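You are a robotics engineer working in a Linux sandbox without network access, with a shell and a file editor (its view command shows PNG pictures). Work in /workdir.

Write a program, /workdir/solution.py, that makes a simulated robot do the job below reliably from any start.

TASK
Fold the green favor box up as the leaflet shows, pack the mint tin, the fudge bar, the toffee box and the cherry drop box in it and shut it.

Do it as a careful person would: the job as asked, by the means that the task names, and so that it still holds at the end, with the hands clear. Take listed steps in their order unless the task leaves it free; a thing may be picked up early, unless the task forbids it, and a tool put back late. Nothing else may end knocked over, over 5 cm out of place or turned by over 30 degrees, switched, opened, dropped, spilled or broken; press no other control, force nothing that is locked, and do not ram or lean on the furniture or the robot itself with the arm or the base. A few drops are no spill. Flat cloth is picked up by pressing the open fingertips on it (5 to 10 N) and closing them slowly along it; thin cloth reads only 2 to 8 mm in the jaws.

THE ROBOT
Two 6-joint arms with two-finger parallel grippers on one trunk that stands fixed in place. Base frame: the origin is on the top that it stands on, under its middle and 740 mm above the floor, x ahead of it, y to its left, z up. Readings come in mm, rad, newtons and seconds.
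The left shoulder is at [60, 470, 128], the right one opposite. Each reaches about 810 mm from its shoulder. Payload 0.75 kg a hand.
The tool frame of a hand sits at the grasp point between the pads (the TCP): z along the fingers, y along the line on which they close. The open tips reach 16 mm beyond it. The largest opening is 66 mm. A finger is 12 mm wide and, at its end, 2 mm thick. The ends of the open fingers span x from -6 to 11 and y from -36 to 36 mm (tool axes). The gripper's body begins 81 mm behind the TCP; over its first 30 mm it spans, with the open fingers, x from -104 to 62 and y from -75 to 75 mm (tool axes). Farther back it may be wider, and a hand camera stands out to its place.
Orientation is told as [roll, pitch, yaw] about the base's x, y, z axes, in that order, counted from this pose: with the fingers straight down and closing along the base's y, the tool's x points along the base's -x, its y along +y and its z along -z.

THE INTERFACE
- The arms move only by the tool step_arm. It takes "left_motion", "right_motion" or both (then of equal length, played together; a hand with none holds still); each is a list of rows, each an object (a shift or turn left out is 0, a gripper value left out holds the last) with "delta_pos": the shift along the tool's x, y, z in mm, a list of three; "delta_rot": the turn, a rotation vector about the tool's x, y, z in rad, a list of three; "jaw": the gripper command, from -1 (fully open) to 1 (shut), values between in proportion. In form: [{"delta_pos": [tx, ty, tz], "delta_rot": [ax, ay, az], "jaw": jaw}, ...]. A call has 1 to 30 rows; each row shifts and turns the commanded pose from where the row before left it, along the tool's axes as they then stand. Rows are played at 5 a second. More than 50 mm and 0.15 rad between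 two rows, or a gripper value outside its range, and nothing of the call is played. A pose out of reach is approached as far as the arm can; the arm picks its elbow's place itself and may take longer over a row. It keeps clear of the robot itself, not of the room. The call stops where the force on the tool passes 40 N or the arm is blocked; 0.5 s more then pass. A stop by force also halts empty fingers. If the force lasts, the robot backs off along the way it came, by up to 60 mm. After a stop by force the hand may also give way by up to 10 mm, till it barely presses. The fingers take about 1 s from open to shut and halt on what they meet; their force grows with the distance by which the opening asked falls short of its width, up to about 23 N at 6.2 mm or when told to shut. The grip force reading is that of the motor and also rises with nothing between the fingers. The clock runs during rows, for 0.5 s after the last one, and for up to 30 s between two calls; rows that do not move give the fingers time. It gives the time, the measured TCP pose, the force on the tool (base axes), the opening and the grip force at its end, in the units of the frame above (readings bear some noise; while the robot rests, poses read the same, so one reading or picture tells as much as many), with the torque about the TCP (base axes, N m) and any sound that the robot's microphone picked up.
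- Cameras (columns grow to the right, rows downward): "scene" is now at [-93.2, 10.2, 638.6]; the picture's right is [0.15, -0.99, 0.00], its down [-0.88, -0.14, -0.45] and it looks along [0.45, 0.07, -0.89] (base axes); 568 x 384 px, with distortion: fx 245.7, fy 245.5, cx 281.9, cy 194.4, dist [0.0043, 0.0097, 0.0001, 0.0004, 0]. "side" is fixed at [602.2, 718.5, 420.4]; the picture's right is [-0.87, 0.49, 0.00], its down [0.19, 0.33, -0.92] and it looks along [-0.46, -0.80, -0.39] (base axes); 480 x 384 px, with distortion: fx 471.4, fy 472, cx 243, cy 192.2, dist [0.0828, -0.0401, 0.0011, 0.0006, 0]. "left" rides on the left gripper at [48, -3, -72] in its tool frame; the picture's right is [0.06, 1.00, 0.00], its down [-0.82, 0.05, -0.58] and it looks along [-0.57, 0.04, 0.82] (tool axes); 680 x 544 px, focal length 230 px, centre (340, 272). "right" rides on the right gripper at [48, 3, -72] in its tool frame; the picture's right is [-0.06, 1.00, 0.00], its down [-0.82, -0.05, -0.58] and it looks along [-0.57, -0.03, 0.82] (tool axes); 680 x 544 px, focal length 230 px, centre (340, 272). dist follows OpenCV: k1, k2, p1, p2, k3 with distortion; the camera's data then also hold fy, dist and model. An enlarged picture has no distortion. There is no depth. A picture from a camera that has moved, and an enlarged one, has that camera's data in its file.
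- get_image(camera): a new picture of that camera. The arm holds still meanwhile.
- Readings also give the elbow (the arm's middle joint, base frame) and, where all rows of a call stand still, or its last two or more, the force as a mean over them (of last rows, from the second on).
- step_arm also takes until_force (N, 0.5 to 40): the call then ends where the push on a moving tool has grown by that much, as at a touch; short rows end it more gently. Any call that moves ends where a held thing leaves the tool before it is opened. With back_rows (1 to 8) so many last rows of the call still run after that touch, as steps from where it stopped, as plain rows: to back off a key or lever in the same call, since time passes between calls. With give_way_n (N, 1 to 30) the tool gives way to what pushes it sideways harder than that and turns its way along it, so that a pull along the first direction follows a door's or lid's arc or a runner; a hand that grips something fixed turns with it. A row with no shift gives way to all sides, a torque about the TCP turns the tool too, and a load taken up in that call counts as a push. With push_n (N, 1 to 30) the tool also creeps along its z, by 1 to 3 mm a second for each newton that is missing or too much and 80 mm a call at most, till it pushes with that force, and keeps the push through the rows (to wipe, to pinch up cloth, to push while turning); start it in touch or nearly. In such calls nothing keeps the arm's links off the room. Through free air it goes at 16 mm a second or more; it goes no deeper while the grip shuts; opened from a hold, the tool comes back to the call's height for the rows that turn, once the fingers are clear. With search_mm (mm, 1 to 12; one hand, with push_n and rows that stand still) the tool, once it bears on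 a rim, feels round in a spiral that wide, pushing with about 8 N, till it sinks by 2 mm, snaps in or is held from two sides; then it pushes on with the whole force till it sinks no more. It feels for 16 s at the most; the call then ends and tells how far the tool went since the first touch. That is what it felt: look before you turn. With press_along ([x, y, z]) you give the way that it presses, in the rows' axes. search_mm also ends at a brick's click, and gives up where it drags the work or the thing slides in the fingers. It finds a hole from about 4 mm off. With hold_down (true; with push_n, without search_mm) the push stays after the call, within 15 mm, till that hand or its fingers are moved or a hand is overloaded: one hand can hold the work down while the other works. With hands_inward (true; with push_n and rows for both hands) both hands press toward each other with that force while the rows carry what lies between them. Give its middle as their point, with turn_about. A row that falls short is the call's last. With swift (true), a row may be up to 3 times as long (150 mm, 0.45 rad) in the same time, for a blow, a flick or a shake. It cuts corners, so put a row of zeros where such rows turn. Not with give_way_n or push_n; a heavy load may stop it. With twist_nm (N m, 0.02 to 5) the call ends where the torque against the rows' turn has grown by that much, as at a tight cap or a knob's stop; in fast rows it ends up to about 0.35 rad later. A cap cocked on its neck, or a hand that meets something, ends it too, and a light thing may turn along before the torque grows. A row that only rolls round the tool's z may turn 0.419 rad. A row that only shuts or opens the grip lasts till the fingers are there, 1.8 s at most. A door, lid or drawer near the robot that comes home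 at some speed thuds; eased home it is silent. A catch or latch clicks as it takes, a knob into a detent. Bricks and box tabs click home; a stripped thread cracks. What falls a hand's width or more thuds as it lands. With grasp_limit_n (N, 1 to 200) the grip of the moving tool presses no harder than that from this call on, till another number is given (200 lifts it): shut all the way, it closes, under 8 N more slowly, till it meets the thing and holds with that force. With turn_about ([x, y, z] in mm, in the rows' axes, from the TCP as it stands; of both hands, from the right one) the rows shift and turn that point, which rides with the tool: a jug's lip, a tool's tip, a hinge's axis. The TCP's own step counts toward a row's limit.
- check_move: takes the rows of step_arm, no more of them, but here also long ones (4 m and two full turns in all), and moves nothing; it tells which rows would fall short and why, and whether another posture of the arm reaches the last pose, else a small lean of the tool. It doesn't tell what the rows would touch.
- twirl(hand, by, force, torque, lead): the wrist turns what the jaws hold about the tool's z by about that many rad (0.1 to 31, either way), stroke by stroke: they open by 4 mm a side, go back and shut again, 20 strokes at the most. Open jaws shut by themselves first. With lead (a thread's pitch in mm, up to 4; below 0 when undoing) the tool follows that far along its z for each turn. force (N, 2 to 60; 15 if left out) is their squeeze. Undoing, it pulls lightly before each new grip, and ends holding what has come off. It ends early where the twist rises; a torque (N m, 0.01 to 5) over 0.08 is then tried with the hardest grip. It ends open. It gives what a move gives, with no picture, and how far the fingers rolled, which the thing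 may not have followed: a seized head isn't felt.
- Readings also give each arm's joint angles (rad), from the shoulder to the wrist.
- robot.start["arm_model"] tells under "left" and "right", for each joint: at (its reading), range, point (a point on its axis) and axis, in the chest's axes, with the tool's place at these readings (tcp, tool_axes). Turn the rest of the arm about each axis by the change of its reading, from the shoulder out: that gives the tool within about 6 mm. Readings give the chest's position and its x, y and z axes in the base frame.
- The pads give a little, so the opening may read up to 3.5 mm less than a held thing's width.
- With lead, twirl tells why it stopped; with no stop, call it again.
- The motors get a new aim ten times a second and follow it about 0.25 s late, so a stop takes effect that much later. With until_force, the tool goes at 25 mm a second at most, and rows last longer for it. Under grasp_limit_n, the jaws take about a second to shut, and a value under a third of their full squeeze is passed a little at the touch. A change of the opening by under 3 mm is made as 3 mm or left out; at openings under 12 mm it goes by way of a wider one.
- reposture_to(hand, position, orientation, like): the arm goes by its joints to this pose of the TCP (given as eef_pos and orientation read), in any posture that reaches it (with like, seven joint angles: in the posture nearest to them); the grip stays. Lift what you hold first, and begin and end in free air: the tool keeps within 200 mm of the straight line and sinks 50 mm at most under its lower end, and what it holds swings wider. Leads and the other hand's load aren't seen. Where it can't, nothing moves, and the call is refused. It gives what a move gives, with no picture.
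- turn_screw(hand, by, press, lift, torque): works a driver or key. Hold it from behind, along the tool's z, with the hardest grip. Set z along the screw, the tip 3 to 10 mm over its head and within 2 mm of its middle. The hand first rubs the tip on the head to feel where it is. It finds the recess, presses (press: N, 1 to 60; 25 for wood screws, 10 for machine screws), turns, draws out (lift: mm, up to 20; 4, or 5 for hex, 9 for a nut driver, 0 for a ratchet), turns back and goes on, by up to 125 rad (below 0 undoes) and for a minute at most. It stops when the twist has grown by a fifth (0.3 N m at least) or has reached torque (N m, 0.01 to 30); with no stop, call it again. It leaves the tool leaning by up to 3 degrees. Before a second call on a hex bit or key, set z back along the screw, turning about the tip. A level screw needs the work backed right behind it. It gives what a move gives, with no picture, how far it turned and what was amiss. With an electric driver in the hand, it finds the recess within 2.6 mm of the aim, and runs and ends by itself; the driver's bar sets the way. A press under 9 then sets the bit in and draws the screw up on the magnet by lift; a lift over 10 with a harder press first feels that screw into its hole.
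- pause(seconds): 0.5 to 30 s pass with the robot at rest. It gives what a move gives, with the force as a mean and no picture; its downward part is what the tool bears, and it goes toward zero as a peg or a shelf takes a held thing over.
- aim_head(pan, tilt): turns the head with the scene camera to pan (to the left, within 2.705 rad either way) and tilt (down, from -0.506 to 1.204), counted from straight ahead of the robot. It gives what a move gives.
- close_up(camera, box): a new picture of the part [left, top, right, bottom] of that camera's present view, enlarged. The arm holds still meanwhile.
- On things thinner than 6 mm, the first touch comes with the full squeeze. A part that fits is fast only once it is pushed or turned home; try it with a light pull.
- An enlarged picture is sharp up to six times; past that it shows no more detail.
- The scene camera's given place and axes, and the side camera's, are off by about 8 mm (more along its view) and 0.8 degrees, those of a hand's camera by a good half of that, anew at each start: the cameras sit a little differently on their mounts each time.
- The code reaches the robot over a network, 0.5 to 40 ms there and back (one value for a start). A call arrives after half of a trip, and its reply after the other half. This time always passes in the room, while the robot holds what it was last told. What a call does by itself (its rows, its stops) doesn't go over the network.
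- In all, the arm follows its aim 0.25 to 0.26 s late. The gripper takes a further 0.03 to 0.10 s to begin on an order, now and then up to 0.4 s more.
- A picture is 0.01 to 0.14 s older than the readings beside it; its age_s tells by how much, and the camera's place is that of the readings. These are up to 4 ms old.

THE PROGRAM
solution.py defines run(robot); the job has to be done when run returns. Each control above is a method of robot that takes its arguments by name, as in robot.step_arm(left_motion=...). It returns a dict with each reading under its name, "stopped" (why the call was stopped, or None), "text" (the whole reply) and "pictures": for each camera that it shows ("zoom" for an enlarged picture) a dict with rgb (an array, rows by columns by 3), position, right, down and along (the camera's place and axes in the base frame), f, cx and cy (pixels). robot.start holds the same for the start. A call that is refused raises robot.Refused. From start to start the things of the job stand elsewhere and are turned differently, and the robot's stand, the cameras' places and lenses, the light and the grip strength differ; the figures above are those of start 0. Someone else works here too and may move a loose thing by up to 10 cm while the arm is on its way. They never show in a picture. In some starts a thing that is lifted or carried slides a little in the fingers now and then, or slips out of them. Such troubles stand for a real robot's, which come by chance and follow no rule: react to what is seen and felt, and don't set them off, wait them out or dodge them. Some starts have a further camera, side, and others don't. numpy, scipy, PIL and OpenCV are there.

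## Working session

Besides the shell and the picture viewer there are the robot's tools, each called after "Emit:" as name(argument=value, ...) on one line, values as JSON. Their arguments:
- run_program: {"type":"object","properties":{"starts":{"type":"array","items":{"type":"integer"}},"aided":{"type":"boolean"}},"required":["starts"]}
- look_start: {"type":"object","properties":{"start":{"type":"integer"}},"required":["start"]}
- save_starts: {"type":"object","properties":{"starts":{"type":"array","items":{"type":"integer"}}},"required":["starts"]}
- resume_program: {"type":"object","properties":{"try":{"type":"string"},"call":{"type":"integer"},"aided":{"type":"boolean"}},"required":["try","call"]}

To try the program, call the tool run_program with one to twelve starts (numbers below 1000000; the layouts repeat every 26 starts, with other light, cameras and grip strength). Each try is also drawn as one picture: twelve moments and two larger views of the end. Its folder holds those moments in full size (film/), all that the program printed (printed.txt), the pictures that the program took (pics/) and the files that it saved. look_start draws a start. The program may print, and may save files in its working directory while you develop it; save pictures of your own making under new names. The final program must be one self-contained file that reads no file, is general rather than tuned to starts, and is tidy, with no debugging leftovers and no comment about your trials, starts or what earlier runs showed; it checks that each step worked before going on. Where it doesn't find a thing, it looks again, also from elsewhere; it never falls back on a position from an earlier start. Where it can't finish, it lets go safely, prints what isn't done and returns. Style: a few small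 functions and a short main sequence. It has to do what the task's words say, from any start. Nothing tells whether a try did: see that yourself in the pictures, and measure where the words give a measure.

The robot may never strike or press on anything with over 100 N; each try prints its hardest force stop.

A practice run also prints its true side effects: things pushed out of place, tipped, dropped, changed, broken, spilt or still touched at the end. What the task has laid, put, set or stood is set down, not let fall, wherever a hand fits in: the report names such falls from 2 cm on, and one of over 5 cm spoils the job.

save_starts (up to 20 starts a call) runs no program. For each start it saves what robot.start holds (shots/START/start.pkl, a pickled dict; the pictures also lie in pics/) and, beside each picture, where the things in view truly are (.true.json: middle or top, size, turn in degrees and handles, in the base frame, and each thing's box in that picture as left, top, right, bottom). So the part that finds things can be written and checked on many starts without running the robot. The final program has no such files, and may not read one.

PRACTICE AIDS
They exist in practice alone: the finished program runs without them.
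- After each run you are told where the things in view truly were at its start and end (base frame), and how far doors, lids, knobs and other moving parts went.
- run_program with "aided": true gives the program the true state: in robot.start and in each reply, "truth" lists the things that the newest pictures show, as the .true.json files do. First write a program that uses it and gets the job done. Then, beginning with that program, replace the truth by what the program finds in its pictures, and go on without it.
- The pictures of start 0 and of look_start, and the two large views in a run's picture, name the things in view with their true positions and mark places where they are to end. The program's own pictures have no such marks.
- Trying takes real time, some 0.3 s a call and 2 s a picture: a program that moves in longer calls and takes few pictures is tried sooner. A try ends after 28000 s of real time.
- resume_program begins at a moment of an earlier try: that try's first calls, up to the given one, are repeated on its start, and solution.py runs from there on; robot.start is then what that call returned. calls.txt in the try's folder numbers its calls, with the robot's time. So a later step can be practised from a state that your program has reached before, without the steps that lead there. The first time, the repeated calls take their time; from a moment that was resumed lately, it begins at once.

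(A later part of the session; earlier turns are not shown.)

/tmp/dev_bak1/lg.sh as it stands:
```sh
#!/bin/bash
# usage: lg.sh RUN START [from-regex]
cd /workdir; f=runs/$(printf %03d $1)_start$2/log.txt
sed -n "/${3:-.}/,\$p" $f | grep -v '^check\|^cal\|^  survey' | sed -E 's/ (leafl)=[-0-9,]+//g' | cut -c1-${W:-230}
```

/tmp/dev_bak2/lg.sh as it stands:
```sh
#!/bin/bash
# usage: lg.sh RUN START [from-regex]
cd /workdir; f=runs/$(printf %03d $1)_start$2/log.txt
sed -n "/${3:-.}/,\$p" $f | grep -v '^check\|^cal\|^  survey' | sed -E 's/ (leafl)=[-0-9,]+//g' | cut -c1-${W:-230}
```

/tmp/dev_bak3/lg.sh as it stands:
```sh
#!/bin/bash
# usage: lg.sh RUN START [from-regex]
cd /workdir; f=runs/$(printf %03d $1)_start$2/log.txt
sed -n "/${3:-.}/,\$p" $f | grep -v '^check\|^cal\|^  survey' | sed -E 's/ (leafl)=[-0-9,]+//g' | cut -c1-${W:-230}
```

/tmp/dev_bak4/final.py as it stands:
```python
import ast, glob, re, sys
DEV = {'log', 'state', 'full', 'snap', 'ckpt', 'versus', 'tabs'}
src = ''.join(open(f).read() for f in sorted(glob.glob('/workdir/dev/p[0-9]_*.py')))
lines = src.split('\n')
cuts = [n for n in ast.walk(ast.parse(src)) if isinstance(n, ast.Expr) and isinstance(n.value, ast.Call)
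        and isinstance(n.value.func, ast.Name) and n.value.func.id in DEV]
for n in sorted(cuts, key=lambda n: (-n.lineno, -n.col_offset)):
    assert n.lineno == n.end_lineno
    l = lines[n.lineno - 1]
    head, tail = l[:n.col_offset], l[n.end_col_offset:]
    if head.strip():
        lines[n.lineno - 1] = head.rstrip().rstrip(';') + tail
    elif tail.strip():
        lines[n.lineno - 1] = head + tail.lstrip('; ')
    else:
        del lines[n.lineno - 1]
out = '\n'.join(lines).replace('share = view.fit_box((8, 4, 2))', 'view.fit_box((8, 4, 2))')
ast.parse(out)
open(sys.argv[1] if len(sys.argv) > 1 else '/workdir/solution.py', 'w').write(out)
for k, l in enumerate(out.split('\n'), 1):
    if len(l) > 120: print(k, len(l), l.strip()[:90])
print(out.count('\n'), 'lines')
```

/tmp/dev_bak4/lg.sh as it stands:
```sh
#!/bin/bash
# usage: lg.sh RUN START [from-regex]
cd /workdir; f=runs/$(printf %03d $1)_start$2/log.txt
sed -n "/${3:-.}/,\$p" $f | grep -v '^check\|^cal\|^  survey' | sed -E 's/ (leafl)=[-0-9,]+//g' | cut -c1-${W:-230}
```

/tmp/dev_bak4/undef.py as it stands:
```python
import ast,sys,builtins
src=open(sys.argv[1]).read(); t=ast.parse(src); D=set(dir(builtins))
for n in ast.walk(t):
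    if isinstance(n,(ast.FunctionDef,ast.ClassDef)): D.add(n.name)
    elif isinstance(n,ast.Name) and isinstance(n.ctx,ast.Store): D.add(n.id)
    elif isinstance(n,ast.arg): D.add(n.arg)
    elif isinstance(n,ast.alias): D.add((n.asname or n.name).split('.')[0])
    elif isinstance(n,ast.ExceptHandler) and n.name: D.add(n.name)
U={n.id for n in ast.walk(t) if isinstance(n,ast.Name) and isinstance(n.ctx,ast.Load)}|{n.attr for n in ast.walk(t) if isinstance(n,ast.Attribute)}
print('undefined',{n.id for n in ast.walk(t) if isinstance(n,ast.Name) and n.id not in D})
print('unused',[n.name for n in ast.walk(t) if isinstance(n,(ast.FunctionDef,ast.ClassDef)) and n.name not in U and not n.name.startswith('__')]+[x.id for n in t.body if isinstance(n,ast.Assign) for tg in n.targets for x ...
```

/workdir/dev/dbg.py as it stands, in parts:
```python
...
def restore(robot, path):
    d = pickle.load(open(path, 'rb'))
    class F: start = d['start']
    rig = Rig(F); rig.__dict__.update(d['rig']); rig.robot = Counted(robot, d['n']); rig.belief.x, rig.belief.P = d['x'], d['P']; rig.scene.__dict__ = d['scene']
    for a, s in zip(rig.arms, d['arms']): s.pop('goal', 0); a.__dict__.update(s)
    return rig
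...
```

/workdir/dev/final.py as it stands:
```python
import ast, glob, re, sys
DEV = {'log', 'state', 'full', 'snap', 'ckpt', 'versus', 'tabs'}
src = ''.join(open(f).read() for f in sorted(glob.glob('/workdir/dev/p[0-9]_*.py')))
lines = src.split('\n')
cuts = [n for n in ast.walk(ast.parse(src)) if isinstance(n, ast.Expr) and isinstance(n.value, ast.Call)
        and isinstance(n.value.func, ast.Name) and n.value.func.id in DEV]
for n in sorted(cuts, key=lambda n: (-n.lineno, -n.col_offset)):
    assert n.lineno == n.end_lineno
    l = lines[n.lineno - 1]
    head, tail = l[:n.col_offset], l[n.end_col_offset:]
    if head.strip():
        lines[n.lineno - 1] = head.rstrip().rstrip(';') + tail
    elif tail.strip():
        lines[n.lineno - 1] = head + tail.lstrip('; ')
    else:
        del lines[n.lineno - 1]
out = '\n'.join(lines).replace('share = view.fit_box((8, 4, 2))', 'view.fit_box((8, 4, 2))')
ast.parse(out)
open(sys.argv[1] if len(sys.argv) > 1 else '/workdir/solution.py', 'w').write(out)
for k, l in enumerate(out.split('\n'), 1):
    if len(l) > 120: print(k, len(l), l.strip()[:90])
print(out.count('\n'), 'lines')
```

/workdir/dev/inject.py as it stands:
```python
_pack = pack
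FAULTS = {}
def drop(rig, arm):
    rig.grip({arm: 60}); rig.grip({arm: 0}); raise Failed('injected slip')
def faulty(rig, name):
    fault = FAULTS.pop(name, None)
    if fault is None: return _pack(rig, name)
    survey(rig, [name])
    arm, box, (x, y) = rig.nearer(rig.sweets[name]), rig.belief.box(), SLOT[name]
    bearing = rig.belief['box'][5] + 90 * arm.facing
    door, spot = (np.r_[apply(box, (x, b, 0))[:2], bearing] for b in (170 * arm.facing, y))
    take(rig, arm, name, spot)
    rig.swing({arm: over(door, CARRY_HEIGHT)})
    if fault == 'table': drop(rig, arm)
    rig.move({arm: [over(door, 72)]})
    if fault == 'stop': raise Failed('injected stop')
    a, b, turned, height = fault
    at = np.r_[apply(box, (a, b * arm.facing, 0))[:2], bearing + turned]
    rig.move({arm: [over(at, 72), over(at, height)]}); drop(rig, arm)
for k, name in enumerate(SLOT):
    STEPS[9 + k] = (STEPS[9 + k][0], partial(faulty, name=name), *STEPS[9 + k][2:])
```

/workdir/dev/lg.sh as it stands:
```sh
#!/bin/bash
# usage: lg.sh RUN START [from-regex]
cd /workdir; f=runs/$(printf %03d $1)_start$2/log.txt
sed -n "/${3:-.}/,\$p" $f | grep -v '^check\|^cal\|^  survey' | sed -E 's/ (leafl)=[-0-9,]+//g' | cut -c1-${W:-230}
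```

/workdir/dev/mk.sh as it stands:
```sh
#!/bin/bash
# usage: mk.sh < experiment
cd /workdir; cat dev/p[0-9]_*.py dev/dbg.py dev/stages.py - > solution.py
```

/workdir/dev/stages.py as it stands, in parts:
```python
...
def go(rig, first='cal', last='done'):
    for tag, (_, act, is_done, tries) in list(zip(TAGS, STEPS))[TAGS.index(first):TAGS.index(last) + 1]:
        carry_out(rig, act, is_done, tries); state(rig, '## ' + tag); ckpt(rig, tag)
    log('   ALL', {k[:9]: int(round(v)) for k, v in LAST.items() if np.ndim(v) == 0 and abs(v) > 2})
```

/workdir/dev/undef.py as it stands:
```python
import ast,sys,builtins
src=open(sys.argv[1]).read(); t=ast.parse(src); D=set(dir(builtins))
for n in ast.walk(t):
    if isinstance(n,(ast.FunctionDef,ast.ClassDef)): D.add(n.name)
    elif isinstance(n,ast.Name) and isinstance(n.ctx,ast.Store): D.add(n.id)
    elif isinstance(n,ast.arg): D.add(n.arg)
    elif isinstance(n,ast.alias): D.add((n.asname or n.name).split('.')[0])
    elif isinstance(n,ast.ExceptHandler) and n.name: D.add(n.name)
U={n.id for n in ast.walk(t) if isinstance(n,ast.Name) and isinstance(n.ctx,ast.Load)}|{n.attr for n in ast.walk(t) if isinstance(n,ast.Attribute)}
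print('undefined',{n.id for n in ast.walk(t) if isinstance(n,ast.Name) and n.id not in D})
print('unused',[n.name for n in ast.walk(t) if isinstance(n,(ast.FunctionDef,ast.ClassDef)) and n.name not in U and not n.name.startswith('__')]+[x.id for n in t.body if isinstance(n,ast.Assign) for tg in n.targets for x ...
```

```bash
cd /workdir; sed -n 1260,1640p solution.py
```

```text
    rig.sweets[name] = spot
    stand_by(rig, arm)


def wrist_roll(arm, place):
    try:
        return arm.posture_for(over(place, GRIP_HEIGHT))[5]
    except Failed:
        return 10


def grasp_for(rig, arm, place, then):
    """The grasp on a sweet that turns the wrist least on the way to its next place, if the arm can make one."""
    inward = arm.chain.points[0][:2] - place[:2]
    for option in sorted((place, place + HALF_TURN), key=lambda p: abs(wrist_roll(arm, p) - wrist_roll(arm, then))):
        nearer = option + (*(12 * unit(inward)), 0)
        if np.linalg.norm(inward) > 178 and wrist_roll(arm, nearer) < 10 \
                and rig.clear(arm, [over(nearer, z) for z in (80, 60, 40, 25, 12, 0)]):
            return option


def is_hemmed_in(rig, name):
    """Whether another sweet or a wall of the box stands where the open fingers would go."""
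    T = over(rig.sweets[name], 0)
    tips = apply(T, [(x, y, 0) for x in (-10, 10) for y in (-40, -30, 30, 40)])
    knuckles = apply(T, [(x, y, 0) for x in (-28, 28) for y in (-62, 62)])
    return (any(room(other, place, tips) < 4 for other, place in rig.sweets.items() if other != name)
            or any(in_box(rig, point[:2]) for point in knuckles))


def check_hold(arm, name):
    if not -5 < arm.gap - SWEETS[name][1] < 2:
        raise Failed(f'the {name} is not in the hand')


def take(rig, arm, name, then):
    """Grips a sweet and lifts it a little."""
    place = grasp_for(rig, arm, rig.sweets[name], then)
    if place is None or is_hemmed_in(rig, name):
        draw_out(rig, arm, name)
        raise Failed(f'the {name} had to be drawn clear first')
    rig.swing({arm: over(place, 80)}, gap={arm: OPEN})
    for height in (45, 25):
        rig.move({arm: [over(place, height)]}, speed=80)
        place = confirm(rig, arm, name, place)
    rig.move({arm: [over(place, 24)]}, speed=60)
    rig.settle(arm, within=1.2)
    rig.move({arm: [over(place, GRIP_HEIGHT)]}, speed=25)
    rig.settle(arm, within=1.5)
    rig.grip({arm: 0})
    check_hold(arm, name)
    arm.taken_from = place
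    rig.move({arm: [over(place, CARRY_HEIGHT)]}, speed=60)


def set_down(rig, arm, name, spot, level):
    """Lets a held sweet down at a spot, allowing for how it sits in the fingers."""
    check_hold(arm, name)
    tip = arm.tip()[:3]
    heights = tip[2, 3] - GRIP_HEIGHT + np.array([0, SWEET_HEIGHT])
    score, seen = find_sweet(rig.hand_view(arm), name, lambda place: np.hypot(*(place - tip[:2, 3])) < 35, heights)
    along = np.clip((seen[:2] - tip[:2, 3]) @ tip[:2, 0], -15, 15) if score > 0.7 else 0
    down = over(spot, level + GRIP_HEIGHT) @ pose((-along, 0, 0))
    rig.move({arm: [raised(down, 20)]}, speed=80)
    rig.settle(arm)
    rig.move({arm: [down]}, speed=40)
    arm.taken_from = None
    rig.grip({arm: SWEETS[name][1] + 4})
    rig.move({arm: [raised(down, 25)]}, speed=80)


def in_the_way(rig):
    points = swept(rig)
    return [name for name, place in rig.sweets.items() if room(name, place, points) < 12]


def clear_table(rig):
    """Moves the sweets that lie where the box will be folded."""
    if not rig.sweets:
        survey(rig, SWEETS)
    for name in in_the_way(rig):
        arm = rig.nearer(rig.sweets[name])
        spot = free_spot(rig, arm, name, -90 * arm.side, swept(rig))
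        spot = min(spot, spot + HALF_TURN, key=lambda option: abs(wrist_roll(arm, option)))
        take(rig, arm, name, spot)
        rig.swing({arm: over(spot, CARRY_HEIGHT)})
        set_down(rig, arm, name, spot, 0)
        rig.sweets[name] = spot
        retreat(rig)


def table_is_clear(rig):
    survey(rig, SWEETS)
    return not in_the_way(rig)


def shove(rig, arm, name):
    """Pushes a sweet in the box against the back wall with the shut fingers."""
    (x, y), width = SLOT[name], SWEETS[name][1]
    ahead, home = (rig.belief.box() @ over((a, y, 90 * arm.facing), 9) for a in (x + width / 2 + 12, width - 50))
    rig.move({arm: [raised(arm.goal, 1), raised(ahead, 25)]}, gap={arm: 0}, speed=40)
    rig.move({arm: [ahead, home]}, speed=50)
    rig.move({arm: [raised(between(home, ahead, 0.2), 10)]})


def find_in_box(rig, name):
    """A sweet's place in the box frame, if it lies in the box. Only its top is lit there."""
    box, top = rig.belief.box(), CARD + SWEET_HEIGHT
    view = rig.scene_view(apply(box, [(x, y, z) for x in (-90, 90) for y in (-140, 140) for z in (0, WALL)]))
    score, place = find_sweet(view, name, partial(in_box, rig), (top - 1, top))
    if score > 0.5:
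        return np.r_[apply(np.linalg.inv(box), (*place[:2], 0))[:2], place[2] - rig.belief['box'][5]]


def arrange(rig, name, place):
    """Slides a sweet that lies amiss in the box to its place, by way of the front row."""
    box, (x, y) = rig.belief.box(), SLOT[name]
    arm = rig.nearer(apply(box, (x, y, 0)))
    goal = np.array([x if x > 0 else -20, y, 90 * arm.facing])
    start = goal + offset(place, goal)
    start[:2] = np.clip(start[:2], (-24, -62), (24, 62))
    way = [box @ over(at, CARD + SWEET_HEIGHT) for at in (start, (16, start[1], goal[2]), (16, *goal[1:]), goal)]
    rig.swing({arm: raised(way[0], 70)})
    slide(rig, arm, *way)
    if x < 0:
        shove(rig, arm, name)


def level_for(rig, name):
    """The height at which a sweet is let go: over the floor, or over another sweet that lies in its place."""
    def outline(name, place):
        return cv2.convexHull(np.float32(sweet_corners(name, place)[:4, :2]))

    slot = outline(name, (*SLOT[name], 90))
    if any(cv2.intersectConvexConvex(slot, outline(*other))[0] > 100 for other in rig.packed.items()):
        return CARD + SWEET_HEIGHT
    return CARD + (4 if SLOT[name][0] > 0 else 0)


def pack(rig, name):
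    if name in rig.packed:
        return arrange(rig, name, rig.packed[name])
    survey(rig, [name])
    arm, box, (x, y) = rig.nearer(rig.sweets[name]), rig.belief.box(), SLOT[name]
    bearing, level = rig.belief['box'][5] + 90 * arm.facing, level_for(rig, name)
    door, spot = (np.r_[apply(box, (x, b, 0))[:2], bearing] for b in (170 * arm.facing, y))
    take(rig, arm, name, spot)
    rig.swing({arm: over(door, CARRY_HEIGHT)})
    check_hold(arm, name)
    rig.move({arm: [over(door, 72), over(spot, 72)]})
    set_down(rig, arm, name, spot, level)
    if level == CARD:
        shove(rig, arm, name)


def is_packed(rig, name):
    """Whether a sweet lies clear of where the tuck and the wings go, and in its row unless it was slid already."""
    look(rig, {'lid': rig.belief['lid'][0]}, spread=4)
    was_slid = rig.packed.pop(name, None) is not None
    place = find_in_box(rig, name)
    if place is None:
        return False
    rig.packed[name] = place
    rig.sweets.pop(name, None)
    corners, (x, y) = sweet_corners(name, place), SLOT[name]
    front, side = corners[:, 0].max(), np.abs(corners[:, 1]).max()
    in_row = abs(place[1] - y) < 15 and (x > 0 or front < SWEETS[name][1] - 45)
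    return front < 44 and side < 82 and (in_row or was_slid)


# ---------------------------------------------------------------- shutting

def on_panel(rig, name, angles, T):
    """A pose told on the flat blank, as it rides on a panel when the box is folded to these angles."""
    box = rig.belief.box()
    return box @ panel_poses({**rig.belief.angles(), **angles})[name] @ np.linalg.inv(box) @ T


def by_flap(rig, arm, flap, lid, fold):
    """The pinch on the tuck or a wing."""
    grip = arm.at((-234, 48, CARD / 2), 116, 90, 90) if flap == 'tuck' else arm.at((-168, 100, CARD / 2), 130, 90, -90)
    return on_panel(rig, flap, {'lid': lid, flap: fold}, grip)


def over_crease(rig, arm, flap, lid, slant, gap):
    """The pose with one fingertip on the lid and the other beyond a flap's crease."""
    if flap == 'tuck':
        grip = arm.at((-183.4, 0, 0), 180, 90 + slant, -90, gap) @ turn(Y, -20)
    else:
        grip = arm.at((-183, 54, 0), 90, 90 + slant, 90, gap) @ turn(Y, -10)
    return on_panel(rig, 'lid', {'lid': lid}, grip)


def span(fold):
    """The slant and the gap with which fingers over a crease hold its flap at an angle."""
    chord = polar((28, CARD / 2), 30, fold, CARD / 2)
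    return np.degrees(np.arctan2(*chord)), np.hypot(*chord)


def take_flap(rig, arm, flap, lid):
    grip = by_flap(rig, arm, flap, lid, rig.belief[flap][0])
    rig.swing({arm: backed(grip, 85)}, gap={arm: 50})
    rig.move({arm: [grip]}, speed=80)
    rig.settle(arm, within=1.5)
    pinch(rig, arm)


def crease(rig, arm, flap, lid):
    """Bends a flap just past square. It springs half way back, and so will bear on its wall in the box."""
    if rig.belief[flap] < 40:
        folds = np.linspace(rig.belief[flap][0], 112, 9)[1:]
        rig.move({arm: [by_flap(rig, arm, flap, lid, fold) for fold in folds]}, speed=60)
        rig.move({arm: [by_flap(rig, arm, flap, lid, fold) for fold in (95, 78, 60)]}, speed=60)
        expect(rig, 3, {flap: 55})


def reach_over(rig, arm, flap, lid):
    slant, gap = span(55)
    T = over_crease(rig, arm, flap, lid - 3, slant, gap + 8)
    rig.swing({arm: backed(T, 70)}, gap={arm: gap + 8})
    rig.move({arm: [T]}, speed=80)
    rig.settle(arm, within=1.2)


def hold_in(rig, flaps, lid, *folds, push=-Z):
    for slant, gap in map(span, folds):
        rig.move({arm: [over_crease(rig, arm, flap, lid, slant, gap)] for arm, flap in flaps.items()},
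                 speed=25, gap={arm: gap - 1.5 for arm in flaps}, push={arm: push for arm in flaps})


def bend_flaps(rig):
    """Creases the tuck and the wings, and brings the lid forward by the wings."""
    left, right = rig.arms
    lid = rig.belief['lid'][0]
    take_flap(rig, right, own(right, 'wing'), lid)
    if rig.belief['tuck'] < 40:
        take_flap(rig, left, 'tuck', lid)
        crease(rig, left, 'tuck', lid)
        let_go(rig, left, gap=24)
    take_flap(rig, left, own(left, 'wing'), lid)
    for arm in rig.arms:
        crease(rig, arm, own(arm, 'wing'), lid)
    rig.move({arm: [by_flap(rig, arm, own(arm, 'wing'), angle, 60) for angle in np.linspace(lid, 20, 6)[1:]]
              for arm in rig.arms}, speed=60, push={arm: -2 * Z for arm in rig.arms})
    expect(rig, 3, {'lid': 18})


def lead_wings_in(rig):
    """Holds the wings in and lowers the lid till they are between the side walls."""
    wings = {arm: own(arm, 'wing') for arm in rig.arms}
    for arm in rig.arms[::-1]:
        let_go(rig, arm, gap=24)
        stand_by(rig, arm)
        reach_over(rig, arm, wings[arm], 18)
        hold_in(rig, {arm: wings[arm]}, 18, 68)
    hold_in(rig, wings, 18, 85, 100)
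    rig.move({arm: [over_crease(rig, arm, wings[arm], lid, *span(100)) for lid in (27, 36, 45, 55)] for arm in wings},
             speed=40, push=rig.both(-3 * Z))
    expect(rig, 3, {'lid': 52, 'wing+': 90, 'wing-': 90})


def leave_wing(rig, arm):
    if not arm.is_aside:
        hold_in(rig, {arm: own(arm, 'wing')}, 53, 80)
        rig.move({arm: [backed(arm.goal, 70)]})


def lead_tuck_in(rig):
    """Holds the tuck in and lowers the lid home, with the other hand as a stop behind the box."""
    left, right = rig.arms
    forward, lid = rig.belief.box()[:3, 0], rig.belief['lid'][0]
    leave_wing(rig, left)
    reach_over(rig, left, 'tuck', lid)
    hold_in(rig, {left: 'tuck'}, lid, 55)
    leave_wing(rig, right)
    stop = right.at((-62, 5, 42), 155, 24, -155)
    behind = pose(-12 * forward) @ stop
    rig.swing({right: backed(behind, 60)}, gap={right: 50})
    rig.move({right: [behind]}, speed=80)
    rig.move({right: [stop]}, speed=25)
    hold_in(rig, {left: 'tuck'}, 52, 72, 88, 100, 110, 120, push=-0.7 * forward - 2 * Z)
    slant, gap = span(120)
    rig.move({left: [over_crease(rig, left, 'tuck', lid, slant, gap) for lid in (63, 71)]}, speed=40,
             push={left: -0.7 * forward - 3 * Z})
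    rig.move({left: [over_crease(rig, left, 'tuck', *step, gap) for step in ((72, 55), (74, 78), (82, 98), (91, 102))],
              right: [stop, stop, behind, behind]}, speed=40, push={left: -4 * Z})
    lift_off(rig, left, right)
    stand_by(rig, right)


def press_lid(rig):
    arm = rig.left
    spot = arm.at((35, 0, WALL + CARD), 90, 10)
    rig.swing({arm: raised(spot, 60)}, gap={arm: 24})
    press(rig, {arm: spot}, 4)
    rig.wait(1)
    lift_off(rig, arm)


def shut_lid(rig):
    """Takes the lid on from wherever it stands."""
    if rig.belief['lid'] < 40:
        bend_flaps(rig)
        lead_wings_in(rig)
    if rig.belief['lid'] < 72:
        lead_tuck_in(rig)
    press_lid(rig)


def is_shut(rig):
    """Looks from above, then from the side: only there does a lid that is ajar show."""
    def flaps(lid, tuck, wings):
        return {'lid': lid, 'tuck': tuck, 'wing+': wings, 'wing-': wings}

    lowered = flaps(90, 88, 88), flaps(64, 55, 88), flaps(50, 55, 55)
    if look(rig, *lowered, flaps(0, 55, 55), flaps(-40, 55, 55), flaps(-40, 0, 0))['lid'] > 40:
        rig.swing({rig.left: rig.left.at((0, 165, 75), 90, 60)}, gap={rig.left: OPEN})
        look(rig, *lowered, spread=6, arm=rig.left)
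        stand_by(rig, rig.left)
    return rig.belief['lid'] > 84 and min(rig.belief['wing+'], rig.belief['wing-']) > 70


# ---------------------------------------------------------------- the job

def free_hands(rig):
    """Lets go of whatever the hands are at. A sweet that is still in a hand is put back first."""
    for arm in rig.arms:
        place, arm.taken_from = arm.taken_from, None
        with suppress(Failed):
            if place is not None:
                rig.grip({arm: 0})
                if arm.gap > 10:
                    rise(rig, arm, 72)
                    rig.swing({arm: over(place, 72)})
                    rig.move({arm: [over(place, GRIP_HEIGHT)]}, speed=60)
            if not arm.is_aside:
                let_go(rig, arm, gap=min(arm.gap + 20, OPEN))


def carry_out(rig, act, is_done, tries):
    for _ in range(tries):
        try:
            act(rig)
        except Failed as trouble:
            print('Trouble:', trouble)
            free_hands(rig)
        retreat(rig)
        if is_done(rig):
            return
    raise Failed(f'no success in {tries} tries')


STEPS = [
    ('find the box', calibrate, is_calibrated, 2),
    ('make room on the table', clear_table, table_is_clear, 10),
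    ('lay the box to the edge', square_up, is_square, 3),
    ('fold the front wall', raise_front, front_stands, 3),
    ('turn the box round', turn_round, is_turned, 3),
    ('fold the back wall', raise_back, back_stands, 3),
    ('fold the ears', fold_ears, ears_are_in, 3),
    ('fold the side walls', fold_sides, sides_stand, 3),
    ('lock the tabs', lock_sides, tabs_have_clicked, 3),
    *((f'pack the {name}', partial(pack, name=name), partial(is_packed, name=name), 7) for name in SLOT),
    ('shut the lid', shut_lid, is_shut, 4),
]


def run(robot):
    rig = Rig(robot)
    for k, (_, act, is_done, tries) in enumerate(STEPS):
        try:
            carry_out(rig, act, is_done, tries)
        except (Failed, robot.Refused) as trouble:
            with suppress(Failed, robot.Refused):
                free_hands(rig)
                retreat(rig)
            print(f'Stopped: {trouble}. Not done:', '; '.join(step[0] for step in STEPS[k:]))
            return
    print('The box is folded, packed and shut.')
```

```bash
cd /workdir; cat dev/stages.py; cat dev/dbg.py | head -80; (cat dev/inject.py; cat <<'E'
def experiment(robot):
    rig = restore(robot, '/workdir/runs/062_start22/ck_locked.pkl')
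    FAULTS.update({'mint tin': (12, 30, 35, 30), 'toffee box': (24, 20, 10, 30)})
    go(rig, 'mint', 'done')
E
) | dev/mk.sh; tail -20 solution.py
```

```text
TAGS = 'cal clear square front turned back ears sides locked mint fudge toffee cherry done'.split()
def go(rig, first='cal', last='done'):
    for tag, (_, act, is_done, tries) in list(zip(TAGS, STEPS))[TAGS.index(first):TAGS.index(last) + 1]:
        carry_out(rig, act, is_done, tries); state(rig, '## ' + tag); ckpt(rig, tag)
    log('   ALL', {k[:9]: int(round(v)) for k, v in LAST.items() if np.ndim(v) == 0 and abs(v) > 2})


# ---- development only
import pickle, sys, time, os
np.set_printoptions(precision=1, suppress=True, linewidth=220)
LOG = open('log.txt', 'w') if __name__ != '__main__' else sys.stdout
def log(*a):
    print(*a, file=LOG); LOG.flush()
def overlay(view, name=None):
    im = view.picture.rgb[..., ::-1].copy()
    which, locate, normal = view.outline()
    for u, v in locate(): im[int(v + .5), int(u + .5)] = (0, 0, 255)
    if name: cv2.imwrite(name, im)
    return im
def true_box(truth):
    M={'left front ear':(79.1,-113.4),'right front ear':(79.1,113.4),'left outer wall':(0,-120.1),'right outer wall':(0,120.1),'left wall top':(0,-149.8),'right wall top':(0,149.8),'left inner wall':(0,-179.1),'right inner wall':(0,179.1),'left back ear':(-79.1,-113.4),'right back ear':(-79.1,113.4),'':(0,0)}
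    A=[];B=[]
    for t in truth:
        n=t['name'][len('green favor box '):]
        if t['name'].startswith('green') and n in M: A.append(complex(*M[n]));B.append(complex(*t['centre'][:2]))
    A=np.array(A);B=np.array(B); r=((B-B.mean())*np.conj(A-A.mean())).sum(); r/=abs(r); o=B.mean()-r*A.mean()
    return np.array([o.real,o.imag,np.degrees(np.angle(r))])
TN = {'front wall':'front','back wall':'back','lid':'lid'}
for w_, m_ in (('left','-'),('right','+')):
    TN.update({w_+' front ear':'front ear'+m_, w_+' back ear':'back ear'+m_, w_+' outer wall':'outer'+m_, w_+' wall top':'top'+m_, w_+' inner wall':'inner'+m_, w_+' lid wing':'wing'+m_})
def truth_line(reply):
    out = []
    for t in reply.get('truth') or []:
        n = t['name'][len('green favor box '):]
        if t['name'] == 'green favor box': out.insert(0, f"box{t['centre']}y{t['yaw']-90:.0f}t{t['tilt']}")
        elif 'now' in t and abs(t['now']) > 0.5: out.append(f"{TN.get(n, n)}={t['now']:.0f}")
    return ' '.join(out)
class Counted:
    def __init__(self, robot, n=0):
        self.r, self.n, self.start, self.last, self.moved = robot, n, robot.start, robot.start, robot.start
        self.Refused = robot.Refused
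    def __getattr__(self, k):
        def f(**a):
            self.n += 1; self.last = getattr(self.r, k)(**a)
            if 'left_force' in self.last: self.moved = self.last
            if 'sound' in self.last['text'] or 'click' in self.last['text']: log('  SOUND', [l for l in self.last['text'].split('\n') if 'sound' in l or 'click' in l])
            if k == 'step_arm' and 'short' in self.last['text']: log('  SHORT', [l[:200] for l in self.last['text'].split('\n') if 'short' in l])
            return self.last
        return f
def ckpt(rig, name):
    robot = rig.robot; rig.robot = None
    d = dict(n=robot.n, rig={k: v for k, v in rig.__dict__.items() if k not in ('belief', 'arms', 'left', 'right', 'scene')}, scene=rig.scene.__dict__,
             x=rig.belief.x, P=rig.belief.P, start=rig.first, arms=[{k: v for k, v in a.__dict__.items() if k not in ('belief', 'chain')} for a in rig.arms])
    pickle.dump(d, open(f'ck_{name}.pkl', 'wb')); rig.robot = robot; log('CKPT', name, 'call', robot.n, 't', robot.moved['time_s'])
def fresh(robot):
    rig = Rig(Counted(robot)); rig.first = robot.start; return rig
def restore(robot, path):
    d = pickle.load(open(path, 'rb'))
    class F: start = d['start']
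    rig = Rig(F); rig.__dict__.update(d['rig']); rig.robot = Counted(robot, d['n']); rig.belief.x, rig.belief.P = d['x'], d['P']; rig.scene.__dict__ = d['scene']
    for a, s in zip(rig.arms, d['arms']): s.pop('goal', 0); a.__dict__.update(s)
    return rig
SNAPS = []; SNAP = False
LAST = {}
def state(rig, tag=''):
    B = np.linalg.inv(rig.belief.box()); I = lambda v: ','.join(str(int(round(x))) for x in v)
    arms = [f"{a.hand[0].upper()} {I((B @ a.tip())[:3, 3])} e{I(B[:3,:3] @ (a.tip() - a.goal)[:3, 3])} F{I(rig.robot.moved[a.hand + '_force'])} g{a.gap:.0f}" for a in rig.arms if a.tip()[2, 3] < 160]
    now = truth_now(rig.robot.last); new = {k: v for k, v in now.items() if np.abs(np.subtract(LAST.get(k, 0), v)).max() > 1.4}; LAST.update(new)
    log(f'{tag:8s}', *arms, '|', *[f'{k}={I(np.atleast_1d(v))}' for k, v in new.items()])
def truth_now(reply):
    out = {}
    for t in reply.get('truth') or []:
        n = t['name'][len('green favor box '):]
        if t['name'] == 'green favor box': out['box'] = (*t['centre'], t['yaw'] - 90, t['tilt'])
        elif 'now' in t: out[TN.get(n, n)] = t['now']
        elif not t['name'].startswith('green') and 'yaw' in t: out[t['name'][:5]] = (*t['centre'], t['yaw'])
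    return out
def snap(rig, tag='', at=(0, 0, 30), size=330, cams=('side', 'scene')):
    if not SNAP: return state(rig, tag)
    P = apply(rig.belief.box(), at); ims = []
    for cam in cams:
        if cam in HANDS:
            im = rig.robot.get_image(camera=cam)['pictures'][cam]['rgb']
        else:
            pic = rig.first['pictures'][cam]; H, W = pic['rgb'].shape[:2]; d = P - pic['position']; z = d @ pic['along']
    fault = FAULTS.pop(name, None)
    if fault is None: return _pack(rig, name)
    survey(rig, [name])
    arm, box, (x, y) = rig.nearer(rig.sweets[name]), rig.belief.box(), SLOT[name]
    bearing = rig.belief['box'][5] + 90 * arm.facing
    door, spot = (np.r_[apply(box, (x, b, 0))[:2], bearing] for b in (170 * arm.facing, y))
    take(rig, arm, name, spot)
    rig.swing({arm: over(door, CARRY_HEIGHT)})
    if fault == 'table': drop(rig, arm)
    rig.move({arm: [over(door, 72)]})
    if fault == 'stop': raise Failed('injected stop')
    a, b, turned, height = fault
    at = np.r_[apply(box, (a, b * arm.facing, 0))[:2], bearing + turned]
    rig.move({arm: [over(at, 72), over(at, height)]}); drop(rig, arm)
for k, name in enumerate(SLOT):
    STEPS[9 + k] = (STEPS[9 + k][0], partial(faulty, name=name), *STEPS[9 + k][2:])
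def experiment(robot):
    rig = restore(robot, '/workdir/runs/062_start22/ck_locked.pkl')
    FAULTS.update({'mint tin': (12, 30, 35, 30), 'toffee box': (24, 20, 10, 30)})
    go(rig, 'mint', 'done')
```

Emit:
resume_program(try="062_start22", call=260, aided=true)

```text
start 22: the program ran to its end; ended at 834 s after 264 calls; force stops 0; side effects: none; picture: runs/072_start22/film.png
truly, at the start (base frame, mm): green favor box middle [155.0, 23.0, 2.0], turned 79.0 degrees; mint tin middle [296.0, -265.0, 9.0], turned 15.0 degrees; green favor box inside top [151.0, 23.0, 3.0], turned 79.0 degrees; fudge bar middle [122.0, -277.0, 9.0], turned 32.0 degrees; toffee box middle [193.0, 320.0, 9.0], turned 40.0 degrees; cherry drop box middle [71.0, 288.0, 9.0], turned 70.0 degrees; green favor box left front ear middle [211.0, -104.0, 2.0], turned to -0.0 degrees (shut 90.0, open 0.0); green favor box front wall middle [234.0, 7.0, 2.0], turned to 0.0 degrees (shut 90.0, open 0.0); green favor box right front ear middle [255.0, 119.0, 2.0], turned to -0.0 degrees (shut 90.0, open 0.0); green favor box left outer wall middle [132.0, -95.0, 2.0], turned to -0.0 degrees (shut 90.0, open 0.0); green favor box right inner wall middle [190.0, 199.0, 2.0], turned to 0.0 degrees (shut 90.0, open 0.0); green favor box left wall top middle [127.0, -124.0, 2.0], turned to 0.0 degrees (shut 90.0, open 0.0); green favor box right wall top middle [184.0, 170.0, 2.0], turned to 0.0 degrees (shut 90.0, open 0.0); green favor box left inner wall middle [121.0, -153.0, 2.0], turned to 0.0 degrees (shut 90.0, open 0.0); green favor box right outer wall middle [178.0, 140.0, 2.0], turned to -0.0 degrees (shut 90.0, open 0.0); green favor box right back ear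 middle [99.0, 149.0, 2.0], turned to 0.0 degrees (shut 90.0, open 0.0)
truly, at the end (base frame, mm): green favor box middle [247.0, 15.0, 2.0], turned -89.0 degrees; mint tin middle [267.0, -22.0, 12.0], turned 124.0 degrees; green favor box inside top [251.0, 15.0, 3.0], turned -89.0 degrees; fudge bar middle [282.0, 53.0, 12.0], turned 91.0 degrees; toffee box middle [231.0, 40.0, 12.0], turned 99.0 degrees; cherry drop box middle [226.0, -29.0, 24.0], turned 85.0 degrees; green favor box left wall top middle [246.0, 105.0, 55.0], turned to 88.2 degrees (shut 90.0, open 0.0); green favor box left outer wall middle [246.0, 108.0, 28.0], turned to 89.5 degrees (shut 90.0, open 0.0); green favor box left inner wall middle [246.0, 101.0, 29.0], turned to 91.0 degrees (shut 90.0, open 0.0); green favor box left lid wing middle [246.0, 97.0, 33.0], turned to 88.8 degrees (shut 90.0, open 0.0); green favor box right wall top middle [248.0, -75.0, 55.0], turned to 88.8 degrees (shut 90.0, open 0.0); green favor box right outer wall middle [248.0, -79.0, 28.0], turned to 89.5 degrees (shut 90.0, open 0.0); green favor box right inner wall middle [248.0, -72.0, 29.0], turned to 91.4 degrees (shut 90.0, open 0.0); green favor box right lid wing middle [249.0, -68.0, 33.0], turned to 87.7 degrees (shut 90.0, open 0.0); green favor box lid middle [248.0, 15.0, 52.0], turned to 91.3 degrees (shut 90.0, open 0.0); green favor box back wall middle [301.0, 16.0, 28.0], turned to 91.2 degrees (shut 90.0, open 0.0)
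truly, parts that move: green favor box left front ear turns from 90 (shut) to 0 (open) degrees: -0 at the start, -0 to 89.5 on the way, 89.5 at the end; green favor box front wall turns from 90 (shut) to 0 (open) degrees: 0 at the start, 0 to 89.6 on the way, 89.2 at the end; green favor box right front ear turns from 90 (shut) to 0 (open) degrees: -0 at the start, -0 to 89.5 on the way, 89.5 at the end; green favor box left outer wall turns from 90 (shut) to 0 (open) degrees: -0 at the start, -0 to 89.5 on the way, 89.5 at the end; green favor box right inner wall turns from 90 (shut) to 0 (open) degrees: 0 at the start, 0 to 91.4 on the way, 91.4 at the end; green favor box left wall top turns from 90 (shut) to 0 (open) degrees: 0 at the start, 0 to 88.3 on the way, 88.2 at the end; green favor box right wall top turns from 90 (shut) to 0 (open) degrees: 0 at the start, 0 to 89.2 on the way, 88.8 at the end; green favor box left inner wall turns from 90 (shut) to 0 (open) degrees: 0 at the start, 0 to 91 on the way, 91 at the end
Trouble: injected slip
Trouble: injected slip
```

```bash
cd /workdir; W=200 dev/lg.sh 072 22 | tail -70
```

```text
sed: can't read runs/058_start22/log.txt: No such file or directory
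```

View /workdir/runs/072_start22/film.png

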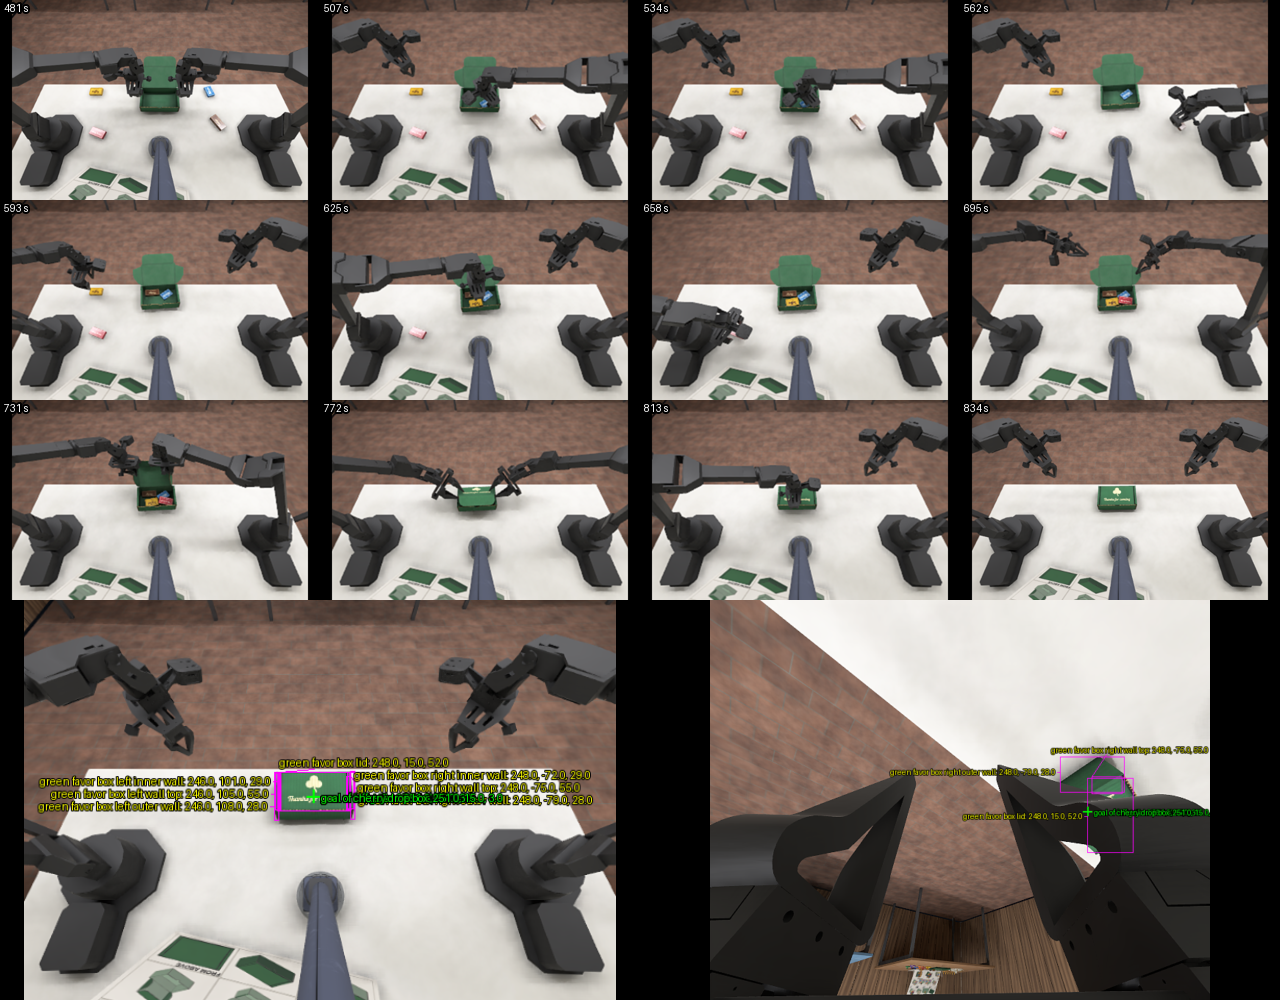

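```bash
cd /workdir; cat dev/lg.sh; ls runs/072_start22 | head -30; cut -c1-220 runs/072_start22/log.txt | head -70
```

```text
#!/bin/bash
# usage: lg.sh RUN START [from-regex]
cd /workdir; f=runs/$(printf %03d $1)_start$2/log.txt
sed -n "/${3:-.}/,\$p" $f | grep -v '^check\|^cal\|^  survey' | sed -E 's/ (leafl)=[-0-9,]+//g' | cut -c1-${W:-230}
calls.txt
ck_cherry.pkl
ck_done.pkl
ck_fudge.pkl
ck_mint.pkl
ck_toffee.pkl
ck_wings.pkl
film
film.png
log.txt
pics
printed.txt
solution.py
trace.pkl
  survey mint  0.92 [ 291.5 -265.8   11.2] err [-4.5 -0.8 -3.8]
  hover mint  0.98 [ 291.8 -265.5   14.3] err [-4.2 -0.5 -0.7]
  hover mint  0.97 [ 292.3 -265.4   14.3] err [-3.7 -0.4 -0.7]
gripped  R -63,266,4 e1,1,-2 F-1,0,6 g39 | box=236,2,2,-180,0 mint =296,-266,8,15 fudge=122,-277,9,32 toffe=296,343,9,90 cherr=71,288,9,70 outer+=90 top+=89 inner+=90 top-=88 outer-=90 back=89 inner-=91 lid=-44
  CLOSE {('r', 'wing+'): (14, 'd405', '8/14')}
TROUBLE injected slip
trouble  R 11,32,28 e-1,2,-2 F-1,1,2 g0 | box=234,1,2,-180,0 mint =223,-31,12,125 front=89
look [96.9] 0.54 [ 229.6    0.3 -180.7] {'lid': -39}
  in box mint tin 0.94
   at [ 11.4  32.1 305.5]
NOT DONE
pressed  R 11,33,20 e0,1,1 F0,0,12 g16 | front ear+=90 front ear-=90
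pressed  R 13,34,20 e-3,1,3 F2,0,13 g16 |
pressed  R 14,42,20 e-2,-1,4 F0,5,16 g16 | mint =222,-38,11,124
pressed  R 5,42,20 e1,-1,6 F-2,-2,15 g16 | mint =231,-38,11,124
pressed  R -7,40,20 e1,-3,7 F-2,2,16 g16 | mint =243,-36,11,124
drawn    R -20,40,20 e0,-3,7 F-5,-8,7 g16 | box=236,1,1,-180,0 mint =256,-36,11,125
shoved   R -11,45,10 e-1,2,1 F-3,-8,0 g0 | box=252,1,1,-176,0 mint =274,-35,11,128
look [96.7] 0.43 [ 248.2    0.6 -176.2] {'lid': -38}
  in box mint tin 0.96
   at [-17.5  36.5 304.6]
## mint  |
CKPT mint call 326 t 555.0
  survey fudge 0.9 [ 115.5 -277.6   32. ] err [-6.5 -0.6  0. ]
  hover fudge 0.99 [ 117.9 -276.5   31.5] err [-4.1  0.5 -0.5]
  hover fudge 0.98 [ 117.5 -276.5   31.5] err [-4.5  0.5 -0.5]
gripped  R 148,269,6 e-1,1,0 F3,4,0 g33 |
  in hand fudge 0.96 [253.2  39.9  94.8] err [-3.8  0.9  0.8]
along -0.4
down     R -9,-39,16 e-1,-2,7 F1,4,7 g33 | fudge=258,39,21,93
shoved   R -15,-38,11 e1,-1,2 F-5,-12,-1 g0 | fudge=286,41,11,94
look [92.8] 0.44 [ 248.4    0.4 -176.2] {'lid': -38}
  in box fudge bar 0.92
   at [-35.8 -36.8 269.8]
## fudge |
CKPT fudge call 361 t 590.2
  survey toffe 0.98 [293.5 341.1  89.8] err [-2.5 -1.9 -0.2]
  hover toffe 0.98 [294.1 341.1  90.1] err [-1.9 -1.9  0.1]
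  hover toffe 0.98 [294.  341.1  90. ] err [-2.  -1.9  0. ]
gripped  L -67,-337,6 e1,0,0 F3,-2,0 g41 |
TROUBLE injected slip
trouble  L 23,-20,27 e-1,0,-3 F1,-3,2 g0 | box=241,1,2,-174,0 mint =264,-34,12,129 fudge=272,42,12,96 toffe=223,21,12,104
look [87.4] 0.48 [ 236.6    0.2 -174.3] {'lid': -37}
  in box toffee box 0.94
   at [ 15.6 -21.8 276.4]
NOT DONE
pressed  L 15,-21,20 e-1,1,3 F1,0,10 g16 |
pressed  L 14,-20,20 e-2,2,3 F2,-4,13 g16 |
pressed  L 14,-29,20 e-2,2,4 F1,-5,14 g16 | box=240,8,1,-175,0 mint =263,-26,11,129 fudge=272,49,11,95 toffe=222,30,11,103
pressed  L 14,-38,20 e-2,2,6 F0,-4,16 g16 | box=239,17,1,-175,0 mint =262,-18,11,129 fudge=271,57,11,95 toffe=221,40,11,103
drawn    L 8,-37,20 e0,3,6 F-5,5,7 g16 | box=244,16,1,-177,0 mint =265,-20,11,127 fudge=277,55,11,93 toffe=227,39,11,101
look [87.4] 0.48 [ 239.2   14.5 -177. ] {'lid': -38}
  in box toffee box 0.94
   at [ 14.5 -24.3 277.3]
## toffee |
CKPT toffee call 427 t 651.6
  survey cherr 0.89 [ 67.8 285.9  69.9] err [-3.2 -2.1 -0.1]
  hover cherr 0.99 [ 67.7 286.8  69.6] err [-3.3 -1.2 -0.4]
  hover cherr 0.99 [ 67.7 286.6  69.4] err [-3.3 -1.4 -0.6]
gripped  L 157,-281,5 e0,0,-1 F0,-1,9 g35 | leafl=-203,116,133,78
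  in hand cherr 0.89 [227.2 -26.7  93.4] err [-4.8 -2.7  0.4]
along -1.3
down     L 12,38,24 e1,0,-2 F2,-4,6 g35 | cherr=234,-22,28,93
look [81.9] 0.46 [ 239.1   14.8 -177.2] {'lid': -38}
  in box cherry drop box 0.87
   at [  7.7  42.1 263.2]
## cherry | cherr=233,-25,26,93
CKPT cherry call 458 t 681.3
pinch [1.9]
took     R -95,100,99 e1,0,-1 F0,-1,4 g2 | lid=-41
```

```bash
cd /workdir; python3 dev/final.py; python3 dev/undef.py solution.py; cmp solution.py /tmp/final_v3.py && echo same; grep -n "open(\|pickle\|truth\|log(" solution.py | grep -v np.log
```

```text
1638 lines
undefined set()
unused ['run']
same
154:# Length, width and the range of hues, as an angle in the plane of log(red / green) and log(blue / green).
```

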